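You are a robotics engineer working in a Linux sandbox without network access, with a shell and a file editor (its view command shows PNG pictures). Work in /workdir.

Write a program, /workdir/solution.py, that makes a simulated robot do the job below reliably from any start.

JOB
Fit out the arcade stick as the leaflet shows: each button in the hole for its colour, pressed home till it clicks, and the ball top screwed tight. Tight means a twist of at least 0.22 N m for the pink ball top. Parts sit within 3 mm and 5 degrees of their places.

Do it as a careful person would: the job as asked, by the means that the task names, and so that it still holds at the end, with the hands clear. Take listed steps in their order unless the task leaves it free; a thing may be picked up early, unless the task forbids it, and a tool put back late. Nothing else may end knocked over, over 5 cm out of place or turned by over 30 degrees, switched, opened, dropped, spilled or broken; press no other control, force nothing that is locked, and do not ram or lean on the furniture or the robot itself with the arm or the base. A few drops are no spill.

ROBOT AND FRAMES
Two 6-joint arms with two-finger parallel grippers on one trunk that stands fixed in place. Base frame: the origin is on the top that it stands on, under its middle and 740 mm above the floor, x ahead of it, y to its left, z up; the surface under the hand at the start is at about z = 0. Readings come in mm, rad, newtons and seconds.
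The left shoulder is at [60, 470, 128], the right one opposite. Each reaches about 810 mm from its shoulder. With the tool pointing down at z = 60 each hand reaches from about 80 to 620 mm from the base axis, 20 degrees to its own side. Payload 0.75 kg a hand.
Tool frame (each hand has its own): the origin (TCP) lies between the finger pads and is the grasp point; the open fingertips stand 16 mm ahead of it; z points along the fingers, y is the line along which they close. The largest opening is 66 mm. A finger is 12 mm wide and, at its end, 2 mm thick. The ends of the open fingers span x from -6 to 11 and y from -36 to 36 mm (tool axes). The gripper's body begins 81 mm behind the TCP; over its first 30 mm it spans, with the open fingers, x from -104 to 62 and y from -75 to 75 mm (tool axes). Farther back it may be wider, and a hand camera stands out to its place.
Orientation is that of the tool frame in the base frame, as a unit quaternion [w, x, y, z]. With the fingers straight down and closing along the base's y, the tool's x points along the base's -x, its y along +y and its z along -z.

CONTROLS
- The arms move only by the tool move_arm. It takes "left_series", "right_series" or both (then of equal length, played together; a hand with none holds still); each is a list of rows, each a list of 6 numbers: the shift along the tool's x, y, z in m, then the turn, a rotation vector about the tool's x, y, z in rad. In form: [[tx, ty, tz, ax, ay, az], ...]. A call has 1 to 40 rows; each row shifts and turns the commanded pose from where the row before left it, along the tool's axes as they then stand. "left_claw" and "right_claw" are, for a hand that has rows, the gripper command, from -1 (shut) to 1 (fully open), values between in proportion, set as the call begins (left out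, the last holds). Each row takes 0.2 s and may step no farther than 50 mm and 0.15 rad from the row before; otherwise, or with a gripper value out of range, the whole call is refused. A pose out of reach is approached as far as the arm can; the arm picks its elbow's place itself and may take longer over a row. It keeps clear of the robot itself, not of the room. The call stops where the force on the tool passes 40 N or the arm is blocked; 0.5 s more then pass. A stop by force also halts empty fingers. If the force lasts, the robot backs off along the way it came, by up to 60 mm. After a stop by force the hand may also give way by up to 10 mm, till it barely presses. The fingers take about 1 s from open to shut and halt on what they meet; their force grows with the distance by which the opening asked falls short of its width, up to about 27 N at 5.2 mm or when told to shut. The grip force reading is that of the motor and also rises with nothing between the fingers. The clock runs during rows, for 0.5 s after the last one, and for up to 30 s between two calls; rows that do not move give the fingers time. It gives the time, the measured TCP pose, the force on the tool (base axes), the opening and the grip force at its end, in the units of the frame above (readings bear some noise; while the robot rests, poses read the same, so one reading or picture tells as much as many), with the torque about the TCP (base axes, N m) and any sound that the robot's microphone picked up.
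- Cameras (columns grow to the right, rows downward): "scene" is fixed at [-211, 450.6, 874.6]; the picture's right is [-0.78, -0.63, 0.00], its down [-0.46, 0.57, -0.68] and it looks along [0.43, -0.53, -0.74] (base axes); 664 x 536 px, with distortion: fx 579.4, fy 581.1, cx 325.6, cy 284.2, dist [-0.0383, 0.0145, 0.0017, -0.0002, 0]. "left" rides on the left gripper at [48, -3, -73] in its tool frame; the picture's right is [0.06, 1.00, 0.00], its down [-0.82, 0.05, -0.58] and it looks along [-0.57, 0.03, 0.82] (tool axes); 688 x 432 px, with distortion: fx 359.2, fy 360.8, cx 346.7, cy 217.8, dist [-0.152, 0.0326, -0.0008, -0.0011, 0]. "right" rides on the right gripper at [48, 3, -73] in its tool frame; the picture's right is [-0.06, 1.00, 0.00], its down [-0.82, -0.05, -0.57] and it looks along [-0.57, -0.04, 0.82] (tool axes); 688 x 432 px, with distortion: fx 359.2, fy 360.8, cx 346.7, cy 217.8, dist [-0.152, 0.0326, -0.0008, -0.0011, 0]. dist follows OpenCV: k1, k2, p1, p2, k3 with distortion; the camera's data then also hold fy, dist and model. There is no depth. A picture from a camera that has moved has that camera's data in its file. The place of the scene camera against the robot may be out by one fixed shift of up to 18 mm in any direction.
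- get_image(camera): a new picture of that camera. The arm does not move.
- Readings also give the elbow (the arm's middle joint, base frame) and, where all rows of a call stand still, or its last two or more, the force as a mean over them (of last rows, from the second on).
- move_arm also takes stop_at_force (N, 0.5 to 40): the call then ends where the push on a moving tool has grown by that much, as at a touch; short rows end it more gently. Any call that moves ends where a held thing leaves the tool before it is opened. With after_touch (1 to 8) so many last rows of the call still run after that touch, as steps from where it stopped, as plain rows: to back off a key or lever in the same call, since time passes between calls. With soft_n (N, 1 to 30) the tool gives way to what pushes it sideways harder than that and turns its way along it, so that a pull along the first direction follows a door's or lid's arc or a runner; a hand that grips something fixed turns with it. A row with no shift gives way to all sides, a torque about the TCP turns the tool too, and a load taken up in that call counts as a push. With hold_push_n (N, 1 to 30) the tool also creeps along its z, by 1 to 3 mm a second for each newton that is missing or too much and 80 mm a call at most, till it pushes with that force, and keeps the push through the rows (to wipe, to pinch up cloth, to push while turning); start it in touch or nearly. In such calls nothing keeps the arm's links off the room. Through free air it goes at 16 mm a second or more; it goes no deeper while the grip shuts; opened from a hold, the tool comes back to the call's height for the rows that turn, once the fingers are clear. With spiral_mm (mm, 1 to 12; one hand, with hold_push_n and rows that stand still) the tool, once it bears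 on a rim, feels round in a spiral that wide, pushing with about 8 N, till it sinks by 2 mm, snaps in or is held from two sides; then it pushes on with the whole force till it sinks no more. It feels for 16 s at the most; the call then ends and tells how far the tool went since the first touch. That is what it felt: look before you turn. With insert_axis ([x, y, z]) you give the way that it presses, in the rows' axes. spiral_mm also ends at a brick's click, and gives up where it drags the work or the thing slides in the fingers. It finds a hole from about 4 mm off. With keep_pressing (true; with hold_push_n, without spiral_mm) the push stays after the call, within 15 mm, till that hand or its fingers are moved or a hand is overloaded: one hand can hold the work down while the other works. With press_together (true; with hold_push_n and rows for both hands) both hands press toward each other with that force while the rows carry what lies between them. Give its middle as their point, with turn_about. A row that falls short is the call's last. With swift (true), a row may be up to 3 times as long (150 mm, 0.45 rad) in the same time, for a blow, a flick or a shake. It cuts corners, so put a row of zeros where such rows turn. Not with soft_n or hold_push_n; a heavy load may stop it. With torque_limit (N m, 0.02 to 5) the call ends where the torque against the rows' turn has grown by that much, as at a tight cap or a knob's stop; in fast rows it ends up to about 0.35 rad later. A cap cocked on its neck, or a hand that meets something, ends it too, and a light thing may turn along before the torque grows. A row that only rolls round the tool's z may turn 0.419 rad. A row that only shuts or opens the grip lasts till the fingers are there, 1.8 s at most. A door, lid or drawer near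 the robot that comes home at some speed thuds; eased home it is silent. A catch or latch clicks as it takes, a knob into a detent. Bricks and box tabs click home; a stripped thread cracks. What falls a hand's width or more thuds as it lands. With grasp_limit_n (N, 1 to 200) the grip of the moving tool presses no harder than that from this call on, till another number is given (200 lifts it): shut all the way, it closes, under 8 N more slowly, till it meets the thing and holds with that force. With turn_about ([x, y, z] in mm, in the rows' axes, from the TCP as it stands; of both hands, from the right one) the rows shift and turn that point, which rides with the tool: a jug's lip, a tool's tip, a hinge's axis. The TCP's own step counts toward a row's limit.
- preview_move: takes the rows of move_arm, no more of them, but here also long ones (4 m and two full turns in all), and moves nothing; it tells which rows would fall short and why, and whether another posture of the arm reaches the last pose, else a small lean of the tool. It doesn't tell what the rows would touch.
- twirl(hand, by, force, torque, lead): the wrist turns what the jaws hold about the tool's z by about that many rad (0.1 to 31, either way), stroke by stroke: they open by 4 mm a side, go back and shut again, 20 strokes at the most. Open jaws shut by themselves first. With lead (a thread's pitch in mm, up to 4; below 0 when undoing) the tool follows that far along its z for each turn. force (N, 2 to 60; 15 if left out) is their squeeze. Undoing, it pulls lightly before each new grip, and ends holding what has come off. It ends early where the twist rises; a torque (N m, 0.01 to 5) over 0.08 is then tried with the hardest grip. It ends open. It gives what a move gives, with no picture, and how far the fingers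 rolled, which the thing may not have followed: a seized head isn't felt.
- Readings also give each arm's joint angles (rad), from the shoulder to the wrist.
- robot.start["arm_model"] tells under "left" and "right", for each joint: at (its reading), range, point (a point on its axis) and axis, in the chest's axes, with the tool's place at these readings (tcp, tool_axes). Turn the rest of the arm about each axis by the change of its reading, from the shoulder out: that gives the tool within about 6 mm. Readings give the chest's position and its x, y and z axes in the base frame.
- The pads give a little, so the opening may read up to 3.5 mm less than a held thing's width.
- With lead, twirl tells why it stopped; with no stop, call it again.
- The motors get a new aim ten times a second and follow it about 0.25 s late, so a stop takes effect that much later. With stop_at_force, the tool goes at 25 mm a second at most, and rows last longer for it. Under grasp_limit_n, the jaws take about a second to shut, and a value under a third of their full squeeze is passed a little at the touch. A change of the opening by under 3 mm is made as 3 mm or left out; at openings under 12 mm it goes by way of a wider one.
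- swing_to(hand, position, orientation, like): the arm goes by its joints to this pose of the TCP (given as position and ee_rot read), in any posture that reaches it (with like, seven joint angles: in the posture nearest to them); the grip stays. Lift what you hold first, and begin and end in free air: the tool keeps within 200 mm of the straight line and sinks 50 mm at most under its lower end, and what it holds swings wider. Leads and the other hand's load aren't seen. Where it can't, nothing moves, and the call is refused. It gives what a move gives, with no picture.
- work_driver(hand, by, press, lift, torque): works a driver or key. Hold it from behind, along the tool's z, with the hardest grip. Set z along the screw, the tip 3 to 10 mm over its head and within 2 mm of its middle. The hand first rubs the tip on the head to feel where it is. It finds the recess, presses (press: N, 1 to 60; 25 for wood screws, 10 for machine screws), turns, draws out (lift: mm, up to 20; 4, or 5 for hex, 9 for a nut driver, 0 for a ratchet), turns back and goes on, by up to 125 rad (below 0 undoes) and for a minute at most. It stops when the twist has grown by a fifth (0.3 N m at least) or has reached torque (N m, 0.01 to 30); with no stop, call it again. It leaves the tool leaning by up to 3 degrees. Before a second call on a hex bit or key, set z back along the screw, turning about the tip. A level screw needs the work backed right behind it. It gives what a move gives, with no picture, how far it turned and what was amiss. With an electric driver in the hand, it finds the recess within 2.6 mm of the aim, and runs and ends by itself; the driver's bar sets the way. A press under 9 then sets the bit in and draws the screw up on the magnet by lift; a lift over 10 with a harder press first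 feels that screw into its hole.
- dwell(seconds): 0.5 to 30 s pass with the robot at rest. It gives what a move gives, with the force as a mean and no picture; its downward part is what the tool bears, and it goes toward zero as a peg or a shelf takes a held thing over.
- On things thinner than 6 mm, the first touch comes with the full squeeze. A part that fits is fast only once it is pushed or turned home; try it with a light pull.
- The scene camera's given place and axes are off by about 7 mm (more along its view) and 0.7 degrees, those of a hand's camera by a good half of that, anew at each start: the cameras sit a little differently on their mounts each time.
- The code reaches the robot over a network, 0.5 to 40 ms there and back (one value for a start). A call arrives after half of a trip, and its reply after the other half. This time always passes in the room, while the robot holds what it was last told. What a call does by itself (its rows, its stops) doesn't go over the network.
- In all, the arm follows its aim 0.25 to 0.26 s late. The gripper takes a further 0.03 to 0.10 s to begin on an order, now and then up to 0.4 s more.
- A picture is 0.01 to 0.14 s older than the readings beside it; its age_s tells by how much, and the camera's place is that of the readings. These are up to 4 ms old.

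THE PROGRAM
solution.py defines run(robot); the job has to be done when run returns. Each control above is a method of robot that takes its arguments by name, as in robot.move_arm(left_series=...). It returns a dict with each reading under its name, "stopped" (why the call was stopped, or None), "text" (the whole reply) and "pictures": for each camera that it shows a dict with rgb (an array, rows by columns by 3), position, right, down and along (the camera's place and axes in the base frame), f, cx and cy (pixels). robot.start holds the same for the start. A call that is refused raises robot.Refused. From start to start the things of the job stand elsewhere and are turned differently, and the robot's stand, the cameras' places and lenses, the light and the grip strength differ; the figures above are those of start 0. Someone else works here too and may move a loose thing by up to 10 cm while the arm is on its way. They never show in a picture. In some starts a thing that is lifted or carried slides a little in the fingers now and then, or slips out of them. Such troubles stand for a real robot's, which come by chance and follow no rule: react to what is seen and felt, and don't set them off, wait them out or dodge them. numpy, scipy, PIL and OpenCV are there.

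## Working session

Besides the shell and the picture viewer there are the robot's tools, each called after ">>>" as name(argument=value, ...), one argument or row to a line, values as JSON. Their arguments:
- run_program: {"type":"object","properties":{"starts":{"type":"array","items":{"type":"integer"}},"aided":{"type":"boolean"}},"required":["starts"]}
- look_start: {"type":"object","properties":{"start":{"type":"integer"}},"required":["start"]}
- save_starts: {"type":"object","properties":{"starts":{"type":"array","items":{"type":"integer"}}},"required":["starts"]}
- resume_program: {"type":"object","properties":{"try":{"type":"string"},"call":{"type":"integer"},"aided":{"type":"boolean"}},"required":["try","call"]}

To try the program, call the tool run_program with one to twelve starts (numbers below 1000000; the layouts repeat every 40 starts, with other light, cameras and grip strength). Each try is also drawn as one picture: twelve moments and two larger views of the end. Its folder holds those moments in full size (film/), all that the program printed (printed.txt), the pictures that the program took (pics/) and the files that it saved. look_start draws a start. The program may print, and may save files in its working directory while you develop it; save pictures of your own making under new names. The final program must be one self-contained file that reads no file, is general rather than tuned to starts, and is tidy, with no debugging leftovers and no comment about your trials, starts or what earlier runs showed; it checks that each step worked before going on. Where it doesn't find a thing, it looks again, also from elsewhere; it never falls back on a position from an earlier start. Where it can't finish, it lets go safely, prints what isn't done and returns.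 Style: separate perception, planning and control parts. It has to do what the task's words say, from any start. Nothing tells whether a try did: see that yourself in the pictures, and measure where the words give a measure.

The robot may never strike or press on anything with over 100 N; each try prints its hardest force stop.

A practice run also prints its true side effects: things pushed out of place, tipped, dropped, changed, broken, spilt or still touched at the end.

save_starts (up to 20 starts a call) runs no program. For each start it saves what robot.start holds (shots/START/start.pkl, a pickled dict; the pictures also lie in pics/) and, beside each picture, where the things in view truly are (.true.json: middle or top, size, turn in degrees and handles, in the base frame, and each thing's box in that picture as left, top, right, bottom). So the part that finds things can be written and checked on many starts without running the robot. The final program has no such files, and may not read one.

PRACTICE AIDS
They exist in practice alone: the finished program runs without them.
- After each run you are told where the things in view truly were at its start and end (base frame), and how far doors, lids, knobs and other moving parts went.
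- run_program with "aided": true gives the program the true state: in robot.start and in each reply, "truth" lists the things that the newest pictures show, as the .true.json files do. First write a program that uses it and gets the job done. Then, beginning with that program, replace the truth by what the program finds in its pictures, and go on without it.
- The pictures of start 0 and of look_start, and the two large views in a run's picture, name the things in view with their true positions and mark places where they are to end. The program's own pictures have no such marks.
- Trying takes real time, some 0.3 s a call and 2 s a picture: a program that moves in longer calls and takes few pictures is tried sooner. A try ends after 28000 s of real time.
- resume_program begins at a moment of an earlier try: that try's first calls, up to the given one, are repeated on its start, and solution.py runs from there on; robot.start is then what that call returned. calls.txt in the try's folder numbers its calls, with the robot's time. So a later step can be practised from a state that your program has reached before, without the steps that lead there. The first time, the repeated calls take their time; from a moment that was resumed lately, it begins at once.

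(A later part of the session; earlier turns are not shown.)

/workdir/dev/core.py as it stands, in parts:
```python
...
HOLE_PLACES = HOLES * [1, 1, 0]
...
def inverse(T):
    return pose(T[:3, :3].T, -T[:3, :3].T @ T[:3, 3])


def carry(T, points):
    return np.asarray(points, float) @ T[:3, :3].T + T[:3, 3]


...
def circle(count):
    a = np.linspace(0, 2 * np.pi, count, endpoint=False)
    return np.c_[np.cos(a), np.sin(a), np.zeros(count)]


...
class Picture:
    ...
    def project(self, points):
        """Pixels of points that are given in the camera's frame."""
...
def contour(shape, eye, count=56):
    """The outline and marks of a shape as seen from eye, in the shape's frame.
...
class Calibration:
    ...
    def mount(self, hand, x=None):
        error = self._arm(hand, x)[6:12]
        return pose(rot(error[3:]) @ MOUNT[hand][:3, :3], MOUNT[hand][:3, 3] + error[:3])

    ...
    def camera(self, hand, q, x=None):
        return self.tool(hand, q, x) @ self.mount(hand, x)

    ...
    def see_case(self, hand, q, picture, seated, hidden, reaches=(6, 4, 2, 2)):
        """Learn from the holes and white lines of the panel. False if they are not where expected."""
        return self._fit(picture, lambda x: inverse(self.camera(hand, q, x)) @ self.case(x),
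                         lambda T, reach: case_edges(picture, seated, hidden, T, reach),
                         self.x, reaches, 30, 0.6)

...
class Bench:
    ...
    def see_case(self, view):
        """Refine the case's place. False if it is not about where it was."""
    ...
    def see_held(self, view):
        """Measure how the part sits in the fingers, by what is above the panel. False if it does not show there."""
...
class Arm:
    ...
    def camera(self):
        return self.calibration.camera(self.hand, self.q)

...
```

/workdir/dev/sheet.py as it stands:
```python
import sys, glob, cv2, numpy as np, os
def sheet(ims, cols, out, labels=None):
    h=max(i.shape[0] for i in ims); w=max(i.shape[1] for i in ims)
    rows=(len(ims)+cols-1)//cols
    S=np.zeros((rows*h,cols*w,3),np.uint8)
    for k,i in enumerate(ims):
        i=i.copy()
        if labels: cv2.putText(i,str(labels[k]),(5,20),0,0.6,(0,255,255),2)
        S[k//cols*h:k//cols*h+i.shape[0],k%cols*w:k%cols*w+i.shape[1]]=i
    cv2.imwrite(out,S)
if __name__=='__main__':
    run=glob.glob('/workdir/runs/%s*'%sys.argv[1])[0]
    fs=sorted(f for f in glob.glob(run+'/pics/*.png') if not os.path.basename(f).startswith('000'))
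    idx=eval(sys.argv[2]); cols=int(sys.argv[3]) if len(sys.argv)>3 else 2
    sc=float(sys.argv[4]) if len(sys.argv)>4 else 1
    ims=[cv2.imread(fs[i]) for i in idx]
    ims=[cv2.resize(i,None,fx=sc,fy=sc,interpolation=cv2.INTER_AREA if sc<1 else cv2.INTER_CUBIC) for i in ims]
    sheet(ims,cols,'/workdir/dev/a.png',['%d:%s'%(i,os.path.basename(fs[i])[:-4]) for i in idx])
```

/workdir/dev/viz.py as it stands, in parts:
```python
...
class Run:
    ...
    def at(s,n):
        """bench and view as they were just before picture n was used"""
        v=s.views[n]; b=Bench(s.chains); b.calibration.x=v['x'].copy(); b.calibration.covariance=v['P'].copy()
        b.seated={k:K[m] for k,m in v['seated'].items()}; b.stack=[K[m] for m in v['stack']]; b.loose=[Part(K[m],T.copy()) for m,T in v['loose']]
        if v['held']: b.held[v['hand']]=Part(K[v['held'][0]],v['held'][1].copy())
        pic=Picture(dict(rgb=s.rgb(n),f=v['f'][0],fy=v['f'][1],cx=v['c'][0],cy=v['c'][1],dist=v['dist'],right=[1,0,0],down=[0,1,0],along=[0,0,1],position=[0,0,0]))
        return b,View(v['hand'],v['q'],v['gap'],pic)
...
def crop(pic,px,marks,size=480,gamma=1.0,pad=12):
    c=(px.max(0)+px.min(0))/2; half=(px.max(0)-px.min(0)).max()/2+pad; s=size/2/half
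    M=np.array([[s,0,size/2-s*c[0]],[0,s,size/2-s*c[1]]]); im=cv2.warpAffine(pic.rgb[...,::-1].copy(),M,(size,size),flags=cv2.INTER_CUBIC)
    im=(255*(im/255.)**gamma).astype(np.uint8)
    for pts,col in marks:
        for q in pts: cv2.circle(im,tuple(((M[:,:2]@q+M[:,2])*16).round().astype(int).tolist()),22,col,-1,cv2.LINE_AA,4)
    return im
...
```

>>> run_program(
  starts=[0],
  aided=true,
)

```text
start 0: the program ran to its end; ended at 265 s after 247 calls; force stops 0; side effects: as button5 is still touched; as button5 does not stay where it was left; as button3 does not stay where it was left; picture: runs/016_start0/film.png
truly, at the start (base frame, mm): arcade stick case middle [290.0, -51.0, 44.0], turned -90.0 degrees; shaft sleeve middle [303.0, 179.0, 17.0], turned -100.0 degrees; dust washer middle [316.0, 253.0, 17.0], turned -100.0 degrees; red arcade button middle [300.0, -355.0, 18.0], turned -90.0 degrees; yellow arcade button middle [225.0, -280.0, 18.0], turned -90.0 degrees; green arcade button middle [375.0, -355.0, 18.0], turned -90.0 degrees; blue arcade button middle [225.0, -430.0, 18.0], turned -90.0 degrees; yellow arcade button middle [300.0, -430.0, 18.0], turned -90.0 degrees; blue arcade button middle [375.0, -280.0, 18.0], turned -90.0 degrees; red arcade button middle [225.0, -355.0, 18.0], turned -90.0 degrees; green arcade button middle [300.0, -280.0, 18.0], turned -90.0 degrees; small white button middle [218.0, 271.0, 18.0], turned -100.0 degrees; small orange button middle [204.0, 197.0, 18.0], turned -100.0 degrees; small white button middle [231.0, 345.0, 18.0], turned -100.0 degrees; pink ball top middle [329.0, 327.0, 20.0], turned -100.0 degrees; purple t-shirt middle [592.0, 438.0, 44.0], its own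 corners (two of the hem, then the upper outer ends) [[498.0, 430.0, 3.0], [602.0, 456.0, 2.0], [511.0, 309.0, 12.0], [523.0, 497.0, 1.0]], the middle of its top edge [702.0, 406.0, 5.0], 12% lying open
truly, at the end (base frame, mm): arcade stick case middle [290.0, -51.0, 44.0], turned -90.0 degrees; shaft sleeve middle [303.0, 179.0, 17.0], turned -100.0 degrees; dust washer middle [316.0, 253.0, 17.0], turned -100.0 degrees; red arcade button middle [300.0, -355.0, 18.0], turned -90.0 degrees; yellow arcade button middle [225.0, -280.0, 18.0], turned -90.0 degrees; green arcade button middle [292.0, -88.0, 70.0], turned -36.0 degrees; blue arcade button middle [225.0, -430.0, 18.0], turned -90.0 degrees; yellow arcade button middle [305.0, -81.0, 99.0], turned -37.0 degrees; blue arcade button middle [375.0, -280.0, 18.0], turned -90.0 degrees; red arcade button middle [225.0, -355.0, 18.0], turned -90.0 degrees; green arcade button middle [300.0, -280.0, 18.0], turned -90.0 degrees; small white button middle [218.0, 271.0, 18.0], turned -100.0 degrees; small orange button middle [204.0, 197.0, 18.0], turned -100.0 degrees; small white button middle [231.0, 345.0, 18.0], turned -100.0 degrees; pink ball top middle [329.0, 327.0, 20.0], turned -100.0 degrees; purple t-shirt middle [592.0, 438.0, 44.0], its own corners (two of the hem, then the upper outer ends) [[498.0, 430.0, 3.0], [602.0, 456.0, 2.0], [511.0, 309.0, 12.0], [523.0, 497.0, 1.0]], the middle of its top edge [702.0, 406.0, 5.0], 12% lying open
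 -4.48] [-0.2  0. ] inhand [-3.66  0.62 29.12] q0.94
T 28 188 aim [ 0.64 -0.01] hover [ 0.63 -0.3   2.69] [-0.1 -0.5] | enc [ 0.49 -0.24 -2.1 ] Fz 7.1 | seen [ 0.02  0.11 -1.98] [-0.3 -0.2] inhand [-3.84  0.65 29.02] q0.92
T 29 194 aim [-0.87 -0.22] hover [-1.29 -0.19  2.04] [-0.3  0.1] | enc [ 0.18 -0.18 -1.44] Fz 12.5 | seen [-5.51 -0.48 -2.77] [12.   2.2] inhand [-9.2  -0.07 28.82] q0.99
T 30 200 aim [0.04 0.19] hover [4.28 3.07 2.94] [-9.4 -8.8] | enc [ 4.01  3.48 -1.6 ] Fz 15.6 | seen [ 5.4   3.36 -0.9 ] [-14.9  -8.2] inhand [-4.08  2.68 29.03] q0.95
T 31 206 aim [-0.69 -0.78] hover [-6.64  1.13  1.8 ] [12.7 -0.7] | enc [-4.38 -0.09 -1.99] Fz 12.0 | seen [-1.76 -1.93 -3.58] [4.5 5.4] inhand [-6.04  0.58 30.46] q0.97
T 32 212 aim [ 0.14 -0.33] hover [ 0.6  -1.87  0.73] [-4.   1.7] | enc [ 0.9  -1.67 -4.5 ] Fz 1.4 | seen [ 0.69 -1.54 -4.57] [-4.3  2. ] inhand [-5.2  -0.67 32.15] q0.81
T 33 218 aim [0.16 0.53] hover [-0.25  0.67  3.26] [ 2.6 -1.1] | enc [ 0.63 -0.14 -4.16] Fz 4.1 | seen [-0.02  0.25 -3.97] [ 3.  -1.1] inhand [-4.93 -0.24 30.37] q0.99
T 34 224 aim [-1.15  0.18] hover [-1.57  1.12  1.91] [-0.2 -0.5] | enc [-1.18  1.13 -2.03] Fz 12.1 | seen [-1.58  1.25 -2.41] [-0.  -0.3] inhand [-4.86 -0.19 30.38] q0.99
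T 35 230 aim [ 0.86 -0.21] hover [ 0.21 -0.48  2.6 ] [-0.2  0.1] | enc [ 0.55 -0.08 -3.95] Fz 6.0 | seen [ 0.39 -0.59 -5.58] [-2.8  1.6] inhand [-5.31 -0.76 32.16] q0.79
R 5 239 hover [0.38 0.54 4.16] [ 3.24 -0.59] down [-0.07  0.83 -2.28] [ 3.35 -0.59]
    truth [38.0, 86.0] tilt 30
[242 253s] hover yellow button [ 290.2 -433.6    2.4] q0.90 moved [-2.34  0.82 -1.95]
[243 256s] down [-0.29  1.41 -0.58]
[244 258s] again [ 0.68  0.08 -0.38]
[245 259s] gripped 31.7
Traceback (most recent call last):
  File "solution.py", line 1611, in run
    if hole!=5: axes,M=fetch(kind,hole)
                       ~~~~~^^^^^^^^^^^
  File "solution.py", line 1599, in fetch
    part=J.find(kind,np.array([200,-380,0]))[0]; J.pick(a,part,0); axes=J.carry_to(a,HOLE_PLACES[hole],0); state(HOLE_PLACES[hole])
                                                                                                           ~~~~~^^^^^^^^^^^^^^^^^^^
  File "solution.py", line 1596, in state
    T=J.look_at_work(a); Rt=(inverse(B.case)@a.tool)[:3,:3]; ex=unit(Rt[:,0]*[1,1,0]); M=np.array([ex,np.cross(ex,UP),UP])
  File "solution.py", line 1368, in look_at_work
    raise Trouble("the part does not show in the fingers")
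<run_path>.Trouble: the part does not show in the fingers
```

```bash
cd /workdir; cut -c1-230 runs/016_start0/printed.txt | head -48
```

```text
[2 5s] case [284.   -54.94  -1.57] 0.4944377541542053 (276, 276)
[8 18s] survey right [ 170. -400.  210.] [yellow button [ 292.5 -434.4    4.3] q0.96, red button [ 293.5 -359.6    3.4] q0.96, blue button [ 370.3 -284.9    1.4] q0.96, green button [ 368.8 -360.3    2.9] q0.95, green button [ 294
[10 23s] hover green button [ 368.8 -357.9    2.4] q0.90 moved [ 0.02  2.38 -0.56]
[11 26s] down [ 0.58  0.87 -0.48]
[12 27s] gripped 32.0
T 0 20 aim [0.24 0.58] hover [-0.35  1.01  1.73] [0.3 0.1] | enc [-0.32  0.43 -1.57] Fz 9.5 | seen [-0.05  0.73 -0.84] [-0.8  0. ] inhand [ 3.03 -0.17 30.11] q0.91
T 1 26 aim [ 0.23 -0.91] hover [-0.06 -0.15  3.06] [ 0.3 -0.2] | enc [-0.12 -0.42 -1.85] Fz 9.4 | seen [ 0.04 -0.11 -1.17] [-0.7 -0.1] inhand [ 2.96 -0.18 30.1 ] q0.92
T 2 32 aim [0.63 0.31] hover [-0.17 -0.44  2.64] [0.1 0. ] | enc [-0.09 -0.42 -2.08] Fz 12.8 | seen [ 0.28 -0.18 -1.13] [-1.  0.] inhand [ 3.02 -0.13 29.97] q0.91
T 3 38 aim [-0.38  0.41] hover [-1.53  0.49  2.98] [0.1 0.1] | enc [-1.53 -0.38 -1.18] Fz 14.2 | seen [-0.52  0.33 -0.27] [-1.2  0.1] inhand [ 3.06 -0.15 29.9 ] q0.91
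T 4 44 aim [0.26 0.21] hover [-0.63  0.16  3.14] [0.1 0.1] | enc [ 0.19  0.2  -1.81] Fz 10.5 | seen [ 0.02  0.21 -1.32] [-0.6 -0.1] inhand [ 2.65 -0.11 30.14] q0.91
T 5 50 aim [0.02 0.38] hover [-0.19  0.35  2.14] [-0.1  0. ] | enc [ 0.01  0.1  -1.73] Fz 13.7 | seen [-0.46  0.29 -1.62] [ 0.9 -0.4] inhand [ 1.83 -0.05 30.33] q0.90
T 6 56 aim [-0.52 -0.11] hover [-1.41 -0.72  1.72] [ 0.1 -0.1] | enc [-0.65 -0.2  -1.51] Fz 14.3 | seen [-1.02 -0.29 -1.38] [ 1.1 -0.3] inhand [ 1.16 -0.08 30.49] q0.89
T 7 62 aim [-0.34  0.42] hover [-1.64  1.35  3.  ] [ 0.  -0.2] | enc [-1.52  1.23 -0.46] Fz 15.8 | seen [-2.12  1.47 -0.19] [ 0.9 -0.2] inhand [ 0.79 -0.18 30.45] q0.92
T 8 68 aim [ 0.03 -0.2 ] hover [-1.27  0.19  1.42] [ 0.1 -0.1] | enc [-1.15  0.09 -0.92] Fz 12.4 | seen [-1.27  0.5  -1.19] [ 0.6 -0.8] inhand [ 0.63  0.08 30.51] q0.92
T 9 74 aim [-0.55 -0.18] hover [-0.85  0.46  2.5 ] [0.1 0.1] | enc [ 0.33 -0.45 -2.19] Fz 13.7 | seen [-1.2   0.35 -1.72] [ 3.4 -0.4] inhand [-0.46  0.08 30.18] q0.82
T 10 80 aim [ 0.01 -0.19] hover [-0.23  0.13  1.6 ] [-0.2 -0.4] | enc [ 1.18 -0.21 -4.46] Fz 1.7 | seen [-0.14  0.06 -3.76] [ 2.2 -0.3] inhand [-1.77 -0.03 29.97] q0.89
T 11 86 aim [0.91 0.7 ] hover [1.65 0.47 0.74] [-0.4  0.3] | enc [ 1.7   0.05 -3.7 ] Fz 2.9 | seen [ 0.58  0.2  -4.15] [1.2 0.5] inhand [-1.71 -0.04 29.99] q0.82
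T 12 92 aim [-1.9  -1.32] hover [-2.22 -2.26  2.75] [ 0.  -0.2] | enc [-2.31 -2.24  0.55] Fz 16.0 | seen [-2.78 -2.32  0.21] [0.2 0.2] inhand [-0.98  0.13 29.77] q0.81
T 13 98 aim [-0.12 -0.3 ] hover [-0.2  -1.08  1.82] [ 0.1 -0.1] | enc [-0.33 -0.85 -0.94] Fz 10.8 | seen [-0.96 -0.46 -1.34] [1.1 0.2] inhand [-1.5   0.08 30.05] q0.86
T 14 104 aim [0.15 0.15] hover [-0.46 -0.08  3.54] [0.  0.4] | enc [ 0.56  0.04 -1.24] Fz 12.2 | seen [-0.58  0.03 -1.82] [1.2 0.5] inhand [-1.53 -0.04 30.02] q0.85
T 15 110 aim [ 1.48 -0.78] hover [ 0.49 -0.58  1.55] [-0.   0.4] | enc [ 0.43 -0.22 -1.5 ] Fz 10.7 | seen [-0.38 -0.06 -2.05] [1.1 0.7] inhand [-1.58 -0.15 29.97] q0.82
T 16 116 aim [-0.26  1.43] hover [-0.26  1.24  2.22] [-0.3  0.1] | enc [ 0.85  0.01 -1.61] Fz 9.2 | seen [-0.35  0.18 -2.  ] [1.  0.4] inhand [-1.72 -0.16 30.02] q0.83
T 17 122 aim [0.45 0.46] hover [-0.2   0.46  2.66] [-0.2  0. ] | enc [ 0.23  0.1  -0.91] Fz 12.3 | seen [-0.13  0.34 -1.11] [-0.1 -0.3] inhand [-1.01  0.18 29.58] q0.81
T 18 128 aim [-0.36 -1.15] hover [-0.42 -1.55  2.98] [0.1 0.2] | enc [-0.4  -1.6  -0.07] Fz 14.8 | seen [-0.66 -1.4   0.14] [0.1 0.4] inhand [-0.9   0.23 29.44] q0.83
T 19 134 aim [0.12 0.08] hover [0.04 0.08 2.93] [ 0.2 -0.2] | enc [ 0.77  0.12 -1.95] Fz 15.1 | seen [-0.3   0.17 -2.28] [2.  0.2] inhand [-1.83  0.2  29.78] q0.82
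T 20 140 aim [-0.86 -0.48] hover [-1.28 -0.3   2.06] [-0.   0.1] | enc [-0.64 -0.71  0.14] Fz 16.1 | seen [-1.24 -0.33  0.84] [0.2 0.2] inhand [-0.59  0.64 28.3 ] q0.77
T 21 146 aim [-0.05 -0.66] hover [-0.39  0.02  1.5 ] [ 0.4 -1.8] | enc [-0.4   0.09  0.67] Fz 16.6 | seen [-0.73 -0.13  0.75] [ 0.3 -0.9] inhand [-0.66  0.96 28.29] q0.76
T 22 152 aim [-0.07  0.07] hover [-1.34  0.2   2.5 ] [-0.1  0.4] | enc [-0.86 -0.34  0.36] Fz 17.8 | seen [-2.8   0.22 -0.24] [ 3.9 -0.1] inhand [-2.31  0.83 28.69] q0.88
T 23 158 aim [ 0.02 -0.35] hover [-0.37  0.14  1.63] [0.8 1. ] | enc [ 0.49  0.03 -3.67] Fz 2.8 | seen [ 0.04  0.2  -3.84] [0.5 0.8] inhand [-3.61  0.56 29.13] q0.91
T 24 164 aim [0.42 0.62] hover [ 0.39 -0.02  1.77] [-0.3 -0.8] | enc [ 1.06 -0.1  -4.95] Fz 2.4 | seen [ 0.59  0.25 -4.64] [-0.3 -0.9] inhand [-3.54  0.76 29.1 ] q0.92
T 25 170 aim [ 0.22 -0.57] hover [-0.06 -0.55  1.57] [-0.8 -0.3] | enc [-0.18 -0.44 -1.08] Fz 8.9 | seen [-0.62 -0.4  -1.13] [-0.5 -0.2] inhand [-3.59  0.63 29.08] q0.91
T 26 176 aim [ 0.51 -0.35] hover [-0.69 -0.71  1.93] [-0.1  0.4] | enc [ 0.54  0.02 -2.04] Fz 8.7 | seen [-0.04 -0.09 -2.03] [-0.2  0.5] inhand [-3.66  0.56 29.14] q0.92
T 27 182 aim [ 0.62 -0.75] hover [ 1.16 -0.57  1.77] [-0.3 -0. ] | enc [ 1.45  0.02 -4.4 ] Fz 2.2 | seen [ 0.65  0.11 -4.48] [-0.2  0. ] inhand [-3.66  0.62 29.12] q0.94
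T 28 188 aim [ 0.64 -0.01] hover [ 0.63 -0.3   2.69] [-0.1 -0.5] | enc [ 0.49 -0.24 -2.1 ] Fz 7.1 | seen [ 0.02  0.11 -1.98] [-0.3 -0.2] inhand [-3.84  0.65 29.02] q0.92
T 29 194 aim [-0.87 -0.22] hover [-1.29 -0.19  2.04] [-0.3  0.1] | enc [ 0.18 -0.18 -1.44] Fz 12.5 | seen [-5.51 -0.48 -2.77] [12.   2.2] inhand [-9.2  -0.07 28.82] q0.99
T 30 200 aim [0.04 0.19] hover [4.28 3.07 2.94] [-9.4 -8.8] | enc [ 4.01  3.48 -1.6 ] Fz 15.6 | seen [ 5.4   3.36 -0.9 ] [-14.9  -8.2] inhand [-4.08  2.68 29.03] q0.95
T 31 206 aim [-0.69 -0.78] hover [-6.64  1.13  1.8 ] [12.7 -0.7] | enc [-4.38 -0.09 -1.99] Fz 12.0 | seen [-1.76 -1.93 -3.58] [4.5 5.4] inhand [-6.04  0.58 30.46] q0.97
T 32 212 aim [ 0.14 -0.33] hover [ 0.6  -1.87  0.73] [-4.   1.7] | enc [ 0.9  -1.67 -4.5 ] Fz 1.4 | seen [ 0.69 -1.54 -4.57] [-4.3  2. ] inhand [-5.2  -0.67 32.15] q0.81
T 33 218 aim [0.16 0.53] hover [-0.25  0.67  3.26] [ 2.6 -1.1] | enc [ 0.63 -0.14 -4.16] Fz 4.1 | seen [-0.02  0.25 -3.97] [ 3.  -1.1] inhand [-4.93 -0.24 30.37] q0.99
T 34 224 aim [-1.15  0.18] hover [-1.57  1.12  1.91] [-0.2 -0.5] | enc [-1.18  1.13 -2.03] Fz 12.1 | seen [-1.58  1.25 -2.41] [-0.  -0.3] inhand [-4.86 -0.19 30.38] q0.99
T 35 230 aim [ 0.86 -0.21] hover [ 0.21 -0.48  2.6 ] [-0.2  0.1] | enc [ 0.55 -0.08 -3.95] Fz 6.0 | seen [ 0.39 -0.59 -5.58] [-2.8  1.6] inhand [-5.31 -0.76 32.16] q0.79
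R 5 239 hover [0.38 0.54 4.16] [ 3.24 -0.59] down [-0.07  0.83 -2.28] [ 3.35 -0.59]
    truth [38.0, 86.0] tilt 30
[242 253s] hover yellow button [ 290.2 -433.6    2.4] q0.90 moved [-2.34  0.82 -1.95]
[243 256s] down [-0.29  1.41 -0.58]
[244 258s] again [ 0.68  0.08 -0.38]
[245 259s] gripped 31.7
Traceback (most recent call last):
```

```bash
cd /workdir/dev && python3 - <<'E'
from viz import *
R=Run('016'); ims=[];lab=[]
for n in (30,32,68,80,92,146,176,182,236,239-3,239):
    if n not in R.views: continue
    b,v=R.at(n); b.see_held(v); b.see_case(v); cal=b.calibration; h=b.held['right']
    T=inverse(cal.mount('right'))@h.pose if h else None
    C=inverse(cal.camera('right',v.q))@b.case; hole=v.picture.project(carry(C,HOLE_PLACES[5]+14.85*circle(60)))
    m=[(hole,(0,0,255))]
    px=v.picture.project(carry(T,contour(h.kind.shape,inverse(T)[:3,3])[0])); m.append((px,(0,255,255)))
    ims+= [crop(v.picture,px,[],400,0.6),crop(v.picture,px,m,400,0.6)]; lab+=[str(n)]*2
    if len(ims)>=16: break
sheet(ims,4,'a.png',lab)
print([n for n in R.views if n>228])
E
python3 viz.py 016 "[234,236,239,240,242,247]" 3 >/dev/null 2>&1; ls -la a.png
```

```text
[230, 232, 234, 236, 239, 242, 247]
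-rw-r--r-- 1 agent agent 1203826 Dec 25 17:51 a.png
```

View /workdir/dev/a.png

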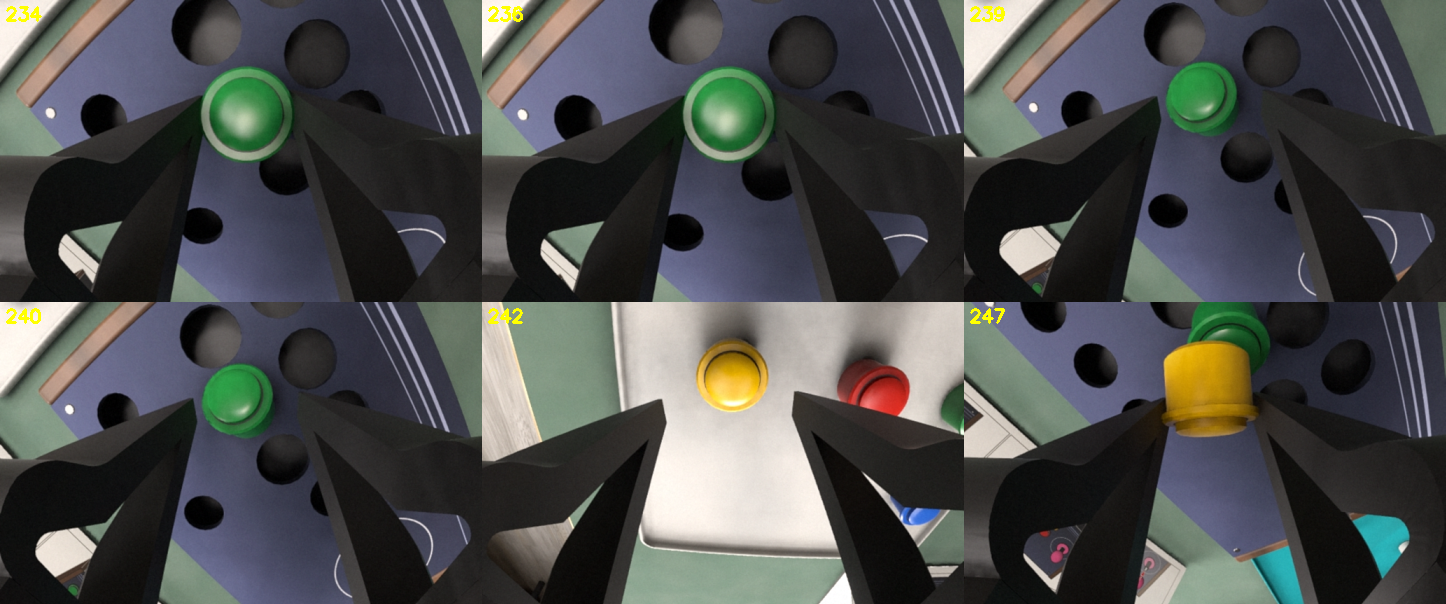

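```bash
cd /workdir; ls; ls dev dev/src 2>/dev/null; wc -l dev/src/*.py dev/*.py; ls runs
```

```text
dev
pics
runs
shots
solution.py
start0
dev:
__pycache__
a.png
an1.py
an2.py
an3.py
an4.py
b.png
ba1.pkl
ba1.py
build.py
cal1.py
col0.py
core.py
devtools.py
dims.py
dims2.py
dims3.py
e1.py
e2.py
e2b.py
e3.py
e4.py
e5.py
e6.py
finger0.py
finger1.pkl
finger1.py
fobs.pkl
geo0.pkl
geo0.py
kin0.py
lib0.py
lp.py
reach.py
sheet.py
sheet0.png
sheet1.png
sheet2.png
sheet3.png
sheet4.png
sheet5.png
sheet6.png
src
t_cal.py
t_find.py
track0.pkl
track0.py
vis0.py
viz.py

dev/src:
a_base.py
b_kit.py
c_vision.py
d_parts.py
e_case.py
f_bench.py
g_plan.py
h_arm.py
i_job.py
   168 dev/src/a_base.py
    81 dev/src/b_kit.py
   203 dev/src/c_vision.py
   149 dev/src/d_parts.py
   175 dev/src/e_case.py
   121 dev/src/f_bench.py
   176 dev/src/g_plan.py
   216 dev/src/h_arm.py
   267 dev/src/i_job.py
    19 dev/an1.py
    28 dev/an2.py
    26 dev/an3.py
    38 dev/an4.py
    26 dev/ba1.py
    12 dev/build.py
    31 dev/cal1.py
    23 dev/col0.py
  1555 dev/core.py
    31 dev/devtools.py
    21 dev/dims.py
    37 dev/dims2.py
    11 dev/dims3.py
    28 dev/e1.py
    15 dev/e2.py
     9 dev/e2b.py
    26 dev/e3.py
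     7 dev/e4.py
    21 dev/e5.py
    33 dev/e6.py
    30 dev/finger0.py
    59 dev/finger1.py
    84 dev/geo0.py
    33 dev/kin0.py
    38 dev/lib0.py
     5 dev/lp.py
    13 dev/reach.py
    18 dev/sheet.py
    17 dev/t_cal.py
    13 dev/t_find.py
    21 dev/track0.py
    93 dev/vis0.py
    34 dev/viz.py
  4011 total
002_start1
004_start0
005_start0
006_start1
007_start0
007_start4
007_start7
008_start3
009_start3
010_start3
011_start3
012_start3
012_start5
013_start0
014_start0
015_start0
016_start0
```

```bash
cd /workdir/dev/src; cat a_base.py b_kit.py c_vision.py
```

```text
"""Fit out the arcade stick: eleven buttons, shaft sleeve, dust washer and ball top.

Lengths are in mm and angles in rad. A pose is a 4 x 4 matrix.
The file has five parts: the kit, geometry, perception, planning and control.
"""
import re
from dataclasses import dataclass
from functools import cached_property

import cv2
import numpy as np
from scipy.ndimage import map_coordinates
from scipy.spatial.transform import Rotation

HANDS = ("left", "right")
UP = np.array([0.0, 0.0, 1.0])
FULL_OPENING = 66.0

#KIT

# =====================================================================================
# Geometry
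# =====================================================================================


def rot(vector):
    return cv2.Rodrigues(np.asarray(vector, float))[0]


def rotvec(matrix):
    return Rotation.from_matrix(matrix[:3, :3]).as_rotvec()


def pose(rotation=None, place=(0, 0, 0)):
    T = np.eye(4)
    if rotation is not None:
        T[:3, :3] = rotation
    T[:3, 3] = place
    return T


def inverse(T):
    return pose(T[:3, :3].T, -T[:3, :3].T @ T[:3, 3])


def carry(T, points):
    return np.asarray(points, float) @ T[:3, :3].T + T[:3, 3]


def small_pose(x):
    """The pose for a shift x[:3] and a turn x[3:]."""
    return pose(rot(x[3:]), x[:3])


def six(T):
    """The inverse of small_pose."""
    return np.r_[T[:3, 3], rotvec(T)]


def shifted(T, by):
    return pose(T[:3, :3], T[:3, 3] + by)


def norm(v):
    return float(np.linalg.norm(v))


def unit(v):
    v = np.asarray(v, float)
    return v / np.maximum(np.linalg.norm(v, axis=-1, keepdims=True), 1e-12)


def turn_onto(a, b):
    """The smallest rotation that takes direction a to direction b."""
    axis = np.cross(a, b)
    if norm(axis) < 1e-9:
        axis = np.cross(a, [0.6, 0.8, 0.0])
    return rot(unit(axis) * angle_between(a, b))


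def angle_between(a, b):
    return float(np.arctan2(norm(np.cross(a, b)), np.dot(a, b)))


def wrap(angle):
    return (angle + np.pi) % (2 * np.pi) - np.pi


def circle(count):
    a = np.linspace(0, 2 * np.pi, count, endpoint=False)
    return np.c_[np.cos(a), np.sin(a), np.zeros(count)]


def bearing(yaw):
    return np.array([np.cos(yaw), np.sin(yaw), 0.0])


def pointing_down(yaw, lean=0.0):
    """Tool axes: fingers down, the camera facing yaw, the fingertips leaning that way."""
    return rot([0, 0, yaw]) @ rot([0, -lean, 0]) @ np.diag([-1.0, 1.0, -1.0])


class Chain:
    """Kinematics of one arm, in the six joints that move."""

    def __init__(self, model, chest):
        self.used = [j for j, axis in enumerate(model["axis"]) if any(axis)]
        self.home = np.array(model["at"])[self.used]
        self.limits = np.array(model["range"])[self.used]
        self.axes = unit(np.array(model["axis"])[self.used])
        self.points = np.array(model["point"])[self.used] + chest
        axes = Rotation.from_matrix(np.array(model["tool_axes"]).T).as_matrix()
        self.tool = pose(axes, np.array(model["tcp"]) + chest)
        self.shoulder = self.points[1]
        self.sense = np.sign(self.axes[0, 2])  # the two arms are mirror images
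        self.span = norm(self.points[2] - self.points[1]) + norm(self.points[4] - self.points[2])
        self.hand_length = norm(self.tool[:3, 3] - self.points[4])

    def frames(self, q):
        T, frames = np.eye(4), []
        for axis, point, change in zip(self.axes, self.points, q - self.home):
            R = rot(axis * change)
            T = T @ pose(R, point - R @ point)
            frames.append(T)
        return frames

    def forward(self, q):
        return self.frames(q)[-1] @ self.tool

    def jacobian(self, q):
        frames = self.frames(q)
        tcp = (frames[-1] @ self.tool)[:3, 3]
        axes = np.array([T[:3, :3] @ a for T, a in zip(frames, self.axes)])
        points = np.array([carry(T, p) for T, p in zip(frames, self.points)])
        return np.vstack([np.cross(axes, tcp - points).T, axes.T])

    def solve(self, target, seed):
        """Joint angles near seed that give the target pose, or come nearest to it."""
        q = np.array(seed, float)
        scale = np.array([1, 1, 1, 200, 200, 200.0])
        for _ in range(60):
            T = self.forward(q)
            error = scale * np.r_[target[:3, 3] - T[:3, 3], rotvec(target[:3, :3] @ T[:3, :3].T)]
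            if norm(error) < 0.003:
                break
            J = self.jacobian(q) * scale[:, None]
            step = np.linalg.solve(J.T @ J + np.eye(6) * (1 + norm(error)), J.T @ error)
            q += step * min(1.0, 0.3 / np.abs(step).max())
        return q

    def wrist(self, T):
        return T[:3, 3] - self.hand_length * T[:3, 2]

    def stretch(self, T):
        """The share of its full length that the arm needs for tool pose T."""
        return norm(self.wrist(T) - self.shoulder) / self.span

    def posture(self, T):
        """Joint angles with the elbow up that come near to a tool pose that points downward."""
        yaw = self.outward(self.wrist(T))
        roll = wrap(yaw - np.arctan2(T[1, 1], T[0, 1]) + np.pi / 2)
        return np.array([yaw * self.sense, 0.0, 1.7, 0.0, 1.45, roll * self.sense])

    def outward(self, point):
        """The yaw from the shoulder to a point."""
        return float(np.arctan2(point[1] - self.shoulder[1], point[0] - self.shoulder[0]))


# =====================================================================================
# The kit
# =====================================================================================

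# The case's frame lies in the middle of its panel: x from the lever to the buttons, y to the back.
PANEL_HEIGHT = 54.0
PANEL_HALF = np.array([129.0, 95.0])
CASE_HALF = np.array([140.0, 96.0])
HOLES = np.array([[25, 66, 11.85], [62, 66, 11.85], [99, 66, 11.85],
                  [-12, -4, 14.85], [25, 9, 14.85], [62, 9, 14.85], [99, 2, 14.85],
                  [-12, -44, 14.85], [25, -31, 14.85], [62, -31, 14.85], [99, -38, 14.85]])
HOLE_PLACES = HOLES * [1, 1, 0]
SHAFT = np.array([-85.0, -8.1, 0.0])
RING_RADIUS = 37.3
STRIPES = (-68.5, -75.4, -81.8)
TRAY_HEIGHT = 4.0
PEG_HEIGHT = 16.0  # the washer waits on a peg
BUTTON_DEPTH = 20.0  # of a seated button's foot under the panel


@dataclass(eq=False)
class Shape:
    """A turned part. Its frame lies in the middle of its foot, with z along its axis."""
    profile: np.ndarray  # radius and height, from the foot's middle round to the top's middle
    rim: float  # the height of the widest circle that shows from above
    grip: tuple = ()  # the height at which it is gripped, and x and z of that point in the tool frame
    marks: tuple = ()  # radius and height of circles on top that are dark within
    dome: float = np.inf  # above this height its outline does not show clearly

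    @property
    def radius(self):
        return self.profile[:, 0].max()

    @property
    def height(self):
        return self.profile[-1, 1]


def button_shape(body, flange, plunger):
    profile = [(0, 0), (body - 1, 0), (body, 1.8), (body, 22), (flange, 22), (flange, 22.1), (flange - 1.5, 23.5),
               (plunger, 23.5), (plunger, 25.8), (0.75 * plunger, 27.2), (0, 28)]
    return Shape(np.array(profile), 22.0, (21.5, 3.0, 10.0), ((plunger + 0.7, 23.5),), 23.7)


def ball_shape(radius, middle):
    latitude = np.linspace(-np.arcsin(middle / radius), np.pi / 2, 14)
    outline = np.c_[radius * np.cos(latitude), middle + radius * np.sin(latitude)]
    return Shape(np.vstack([(0, 0), outline]), middle, (middle, 0.0, 7.0))


LARGE_BUTTON = button_shape(14.8, 16.7, 12.35)
SMALL_BUTTON = button_shape(11.75, 13.65, 9.25)
SLEEVE = Shape(np.array([(0, 0), (6.4, 0), (6.4, 25), (0, 25)]), 25.0, (18.0, 3.0, 9.0), ((4.6, 25.0),))
WASHER = Shape(np.array([(0, 0), (17, 0), (19, 2), (0, 2.0)]), 2.0, (1.0, 3.3, 13.0), ((7.0, 2.0),))
BALL = ball_shape(17.55, 15.5)
BARE_SHAFT = Shape(np.array([(0, 0), (4.5, 0), (4.5, 24), (3, 25), (3, 35), (0, 35.0)]), 24.0)


@dataclass(eq=False)
class Kind:
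    name: str
    shape: Shape
    hue: tuple  # the ranges of its colour: hue in degrees, saturation and brightness from 0 to 1
    saturation: tuple = (0.2, 1.0)
    brightness: tuple = (0.15, 1.0)


RED = Kind("red button", LARGE_BUTTON, (-14, 16))
YELLOW = Kind("yellow button", LARGE_BUTTON, (36, 75), (0.15, 1.0))
GREEN = Kind("green button", LARGE_BUTTON, (105, 160), (0.25, 1.0))
BLUE = Kind("blue button", LARGE_BUTTON, (205, 235), (0.3, 1.0))
WHITE = Kind("small white button", SMALL_BUTTON, (0, 360), (0.0, 0.22), (0.4, 1.0))
ORANGE = Kind("small orange button", SMALL_BUTTON, (12, 50), (0.25, 1.0))
SHAFT_SLEEVE = Kind("shaft sleeve", SLEEVE, (0, 360), (0.0, 1.0), (0.0, 0.22))
DUST_WASHER = Kind("dust washer", WASHER, (-65, -10), (0.08, 1.0))
BALL_TOP = Kind("ball top", BALL, (-60, -12), (0.15, 1.0))
KINDS = (RED, YELLOW, GREEN, BLUE, WHITE, ORANGE, SHAFT_SLEEVE, DUST_WASHER, BALL_TOP)

# The leaflet's steps in their order: each part with its hole, or None for the shaft.
LEAFLET = ((WHITE, 0), (ORANGE, 1), (WHITE, 2), (RED, 3), (YELLOW, 4), (GREEN, 5), (BLUE, 6), (YELLOW, 7), (BLUE, 8),
           (RED, 9), (GREEN, 10), (SHAFT_SLEEVE, None), (DUST_WASHER, None), (BALL_TOP, None))
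# =====================================================================================
# Perception
# =====================================================================================

# Where each hand's camera is meant to sit on its tool.
MOUNT = {"left": pose(rot(np.radians([-28.05, -26.42, 83.62])), [47.62, -2.88, -72.27]),
         "right": pose(rot(np.radians([-26.88, -28.51, 90.21])), [47.73, 2.89, -72.64])}

# Corners of a finger's outline in the tool frame, y from its inner face.
FINGER_FAR_ROOT = np.array([-27.36, 7.11, -54.5])
FINGER_FAR_TIP = np.array([-1.55, -0.10, 16.15])
FINGER_NEAR_TIP = np.array([8.10, -0.07, 16.05])
FINGER_OUTER_TIP = np.array([8.06, 2.50, 16.05])
FINGER_OUTER_ROOT = np.array([19.67, 26.05, -40.2])


class Picture:
    """One camera picture with its lens model."""

    def __init__(self, data):
        self.rgb = np.asarray(data["rgb"])
        self.height, self.width = self.rgb.shape[:2]
        self.focal = np.array([data["f"], data.get("fy", data["f"])], float)
        self.centre = np.array([data["cx"], data["cy"]], float)
        self.dist = np.array(data.get("dist", np.zeros(5)), float)
        axes = np.array([data["right"], data["down"], data["along"]]).T
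        self.read_pose = pose(Rotation.from_matrix(axes).as_matrix(), data["position"])
        self.smooth = cv2.GaussianBlur(self.rgb.astype(np.float32), (0, 0), 0.7)
        self.grey = self.smooth.mean(axis=2)
        self.blueness = self.smooth[..., 2] - self.smooth[..., :2].mean(axis=2)

    @cached_property
    def edge_field(self):
        """Per pixel a complex number: its angle is twice that of the edge's normal, its size at most 1."""
        tone = cv2.GaussianBlur(np.sqrt(self.smooth + 4), (0, 0), 0.9)
        slope = cv2.Sobel(tone, -1, 1, 0, scale=1 / 8) + 1j * cv2.Sobel(tone, -1, 0, 1, scale=1 / 8)
        field = (slope ** 2).mean(axis=2)
        return field / (np.abs(field) + 0.12 ** 2)

    def project(self, points):
        """Pixels of points that are given in the camera's frame."""
        depth = np.maximum(points[..., 2], 1.0)
        x, y = points[..., 0] / depth, points[..., 1] / depth
        r = np.minimum(x * x + y * y, 2.5)
        k1, k2, p1, p2 = self.dist[:4]
        k = 1 + k1 * r + k2 * r * r
        u = x * k + 2 * p1 * x * y + p2 * (r + 2 * x * x)
        v = y * k + p1 * (r + 2 * y * y) + 2 * p2 * x * y
        return np.stack([u, v], axis=-1) * self.focal + self.centre

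    def rays(self, pixels):
        """Unit directions, in the camera's frame, through pixels."""
        flat = (np.asarray(pixels, float).reshape(-1, 1, 2) - self.centre) / self.focal
        flat = cv2.undistortPointsIter(flat, np.eye(3), self.dist, None, None, (3, 40, 1e-8))
        return unit(np.c_[flat[:, 0], np.ones(len(flat))])

    def shows(self, pixels, margin=2.0):
        return ((pixels[..., 0] > margin) & (pixels[..., 0] < self.width - 1 - margin)
                & (pixels[..., 1] > margin) & (pixels[..., 1] < self.height - 1 - margin))

    def lookup(self, plane, pixels):
        """The plane's values at the nearest pixels."""
        i = np.clip(np.round(pixels), 0, [self.width - 1, self.height - 1]).astype(int)
        return plane[i[..., 1], i[..., 0]]

    def blank(self):
        return np.zeros((self.height, self.width), np.uint8)


def sample(plane, pixels):
    return map_coordinates(plane, [pixels[..., 1], pixels[..., 0]], order=1, mode="nearest")


def grown(mask, by):
    return cv2.dilate(mask.astype(np.uint8), np.ones((2 * by + 1, 2 * by + 1), np.uint8)) > 0


def scan_lines(pixels, normals, reach):
    """Offsets, a quarter pixel apart, and the pixels at them across an outline."""
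    offsets = np.arange(-reach - 2, reach + 2.01, 0.25)
    return offsets[8:-8], pixels[:, None] + normals[:, None] * offsets[None, :, None]


def step_of(values):
    return values[:, 12:-4] - values[:, 4:-12]


def ridge_of(values):
    return values[:, 8:-8] - 0.5 * (values[:, 16:] + values[:, :-16])


def peak_of(response, offsets):
    """Offset and height of each row's peak; the height is 0 where it lies at the row's end."""
    best, height = response.argmax(axis=1), response.max(axis=1)
    near = np.abs(np.arange(len(offsets))[None] - best[:, None]) <= 6
    weight = np.clip(response - 0.6 * height[:, None], 0, None) * near
    inner = (best > 0) & (best < len(offsets) - 1)
    return weight @ offsets / np.maximum(weight.sum(axis=1), 1e-9), height * inner


@dataclass
class Edges:
    """Points of a model's outline with the pixels where the picture shows them."""
    points: np.ndarray
    pixels: np.ndarray
    normals: np.ndarray
    sought: int

    @staticmethod
    def joined(some):
        return Edges(*(np.vstack([getattr(e, name) for e in some]) for name in ("points", "pixels", "normals")),
                     sum(e.sought for e in some))

    def misfit(self, picture, to_camera):
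        return ((picture.project(carry(to_camera, self.points)) - self.pixels) * self.normals).sum(axis=1)


def outline_in(picture, to_camera, points, tangents):
    """Pixels and picture normals of model points, and which of them lie in the picture."""
    seen = carry(to_camera, points)
    pixels = picture.project(seen)
    along = unit(picture.project(carry(to_camera, points + 0.01 * tangents)) - pixels)
    inside = picture.shows(pixels, 4) & (unit(seen)[:, 2] > 0.55)
    return pixels, np.c_[along[:, 1], -along[:, 0]], inside


def fit_to_edges(picture, place, find_edges, start, covariance, reaches, noise=0.5):
    """Fit the numbers x, known as start +- covariance, so that the model at place(x) lies on its edges.

    Returns x, its covariance, the number of edge points that agree and the number looked for.
    """
    x, prior = np.array(start, float), np.linalg.inv(covariance)
    information, agreeing, sought = prior, 0, 0
    nudges = 1e-5 * np.eye(6)
    for reach in reaches:
        edges = find_edges(place(x), reach)
        if len(edges.points) < 6:
            return np.array(start, float), covariance, 0, edges.sought
        back = inverse(place(x))
        H = np.array([six(back @ place(x + d)) for d in 1e-5 * np.eye(len(x))]).T / 1e-5
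        for _ in range(4):
            T = place(x)
            misfit = edges.misfit(picture, T)
            J = np.array([edges.misfit(picture, T @ small_pose(d)) - misfit for d in nudges]).T / 1e-5 @ H
            weight = 1 / (1 + (misfit / max(0.5, reach / 4)) ** 2) / max(noise, reach / 4) ** 2
            information = prior + J.T @ (J * weight[:, None])
            x = x - np.linalg.solve(information, J.T @ (weight * misfit) + prior @ (x - start))
        agreeing, sought = int((np.abs(edges.misfit(picture, place(x))) < 1.0).sum()), edges.sought
    return x, np.linalg.inv(information), agreeing, sought


# ---- the robot's own fingers --------------------------------------------------------


def finger_outline(gap):
    """Points and tangents of the straight edges of both fingers, in the tool frame."""
    lines = ((FINGER_OUTER_TIP, FINGER_OUTER_ROOT, 18), (FINGER_FAR_TIP, FINGER_NEAR_TIP, 8),
             (FINGER_FAR_ROOT, FINGER_FAR_TIP, 18))
    points, tangents = [], []
    for side in (1, -1):
        for a, b, count in lines:
            share = np.linspace(0.12, 0.88, count)[:, None]
            points.append((a + share * (b - a) + [0, gap / 2, 0]) * [1, side, 1])
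            tangents.append(np.tile(unit(b - a) * [side, 1, side], (count, 1)))
    return np.vstack(points), np.vstack(tangents)


def finger_edges(picture, gap, to_camera, reach):
    points, tangents = finger_outline(gap)
    pixels, normals, inside = outline_in(picture, to_camera, points, tangents)
    offsets, lines = scan_lines(pixels, normals, reach)
    offset, height = peak_of(step_of(sample(picture.grey, lines)), offsets)
    ok = inside & (height > 12)
    return Edges(points[ok], (pixels + offset[:, None] * normals)[ok], normals[ok], int(inside.sum()))


def rough_mount_shift(picture, hand, gap):
    """Search widely for the shift of the camera on its mount that puts the fingers where they show."""
    points, tangents = finger_outline(gap)
    to_camera = inverse(MOUNT[hand])
    normals = outline_in(picture, to_camera, points, tangents)[1]
    across = np.arange(-10, 10.1, 0.8)
    grid = np.stack(np.meshgrid(across, across, np.arange(-10, 10.1, 2.0)), axis=-1).reshape(-1, 3)
    pixels = picture.project(carry(to_camera, points)[None] - grid[:, None])
    shade = np.log(picture.grey + 10)
    contrast = sample(shade, pixels + 3 * normals) - sample(shade, pixels - 3 * normals)
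    return MOUNT[hand][:3, :3] @ grid[np.clip(contrast, -0.6, 0.6).sum(axis=1).argmax()]


def finger_mask(picture, gap, to_camera, margin=5):
    """The pixels that the fingers and their carriages may cover."""
    mask = picture.blank()
    corners = np.array([FINGER_FAR_ROOT, FINGER_FAR_TIP, FINGER_NEAR_TIP, FINGER_OUTER_TIP, FINGER_OUTER_ROOT])
    for side in (1, -1):
        c = (corners + [0, gap / 2, 0]) * [1, side, 1]
        line = picture.project(carry(to_camera, np.vstack([np.linspace(a, b, 10) for a, b in zip(c, c[1:])])))
        edge, below = picture.width / 2 + side * picture.width, 2 * picture.height
        knuckle = line[-1, 1] - (0 if gap > 50 else 35)
        rest = [[line[-1, 0], knuckle], [edge, knuckle], [edge, below], [line[0, 0], below]]
        cv2.fillPoly(mask, [np.vstack([line, rest]).round().astype(np.int32)], 1)
    return grown(mask, margin)
```

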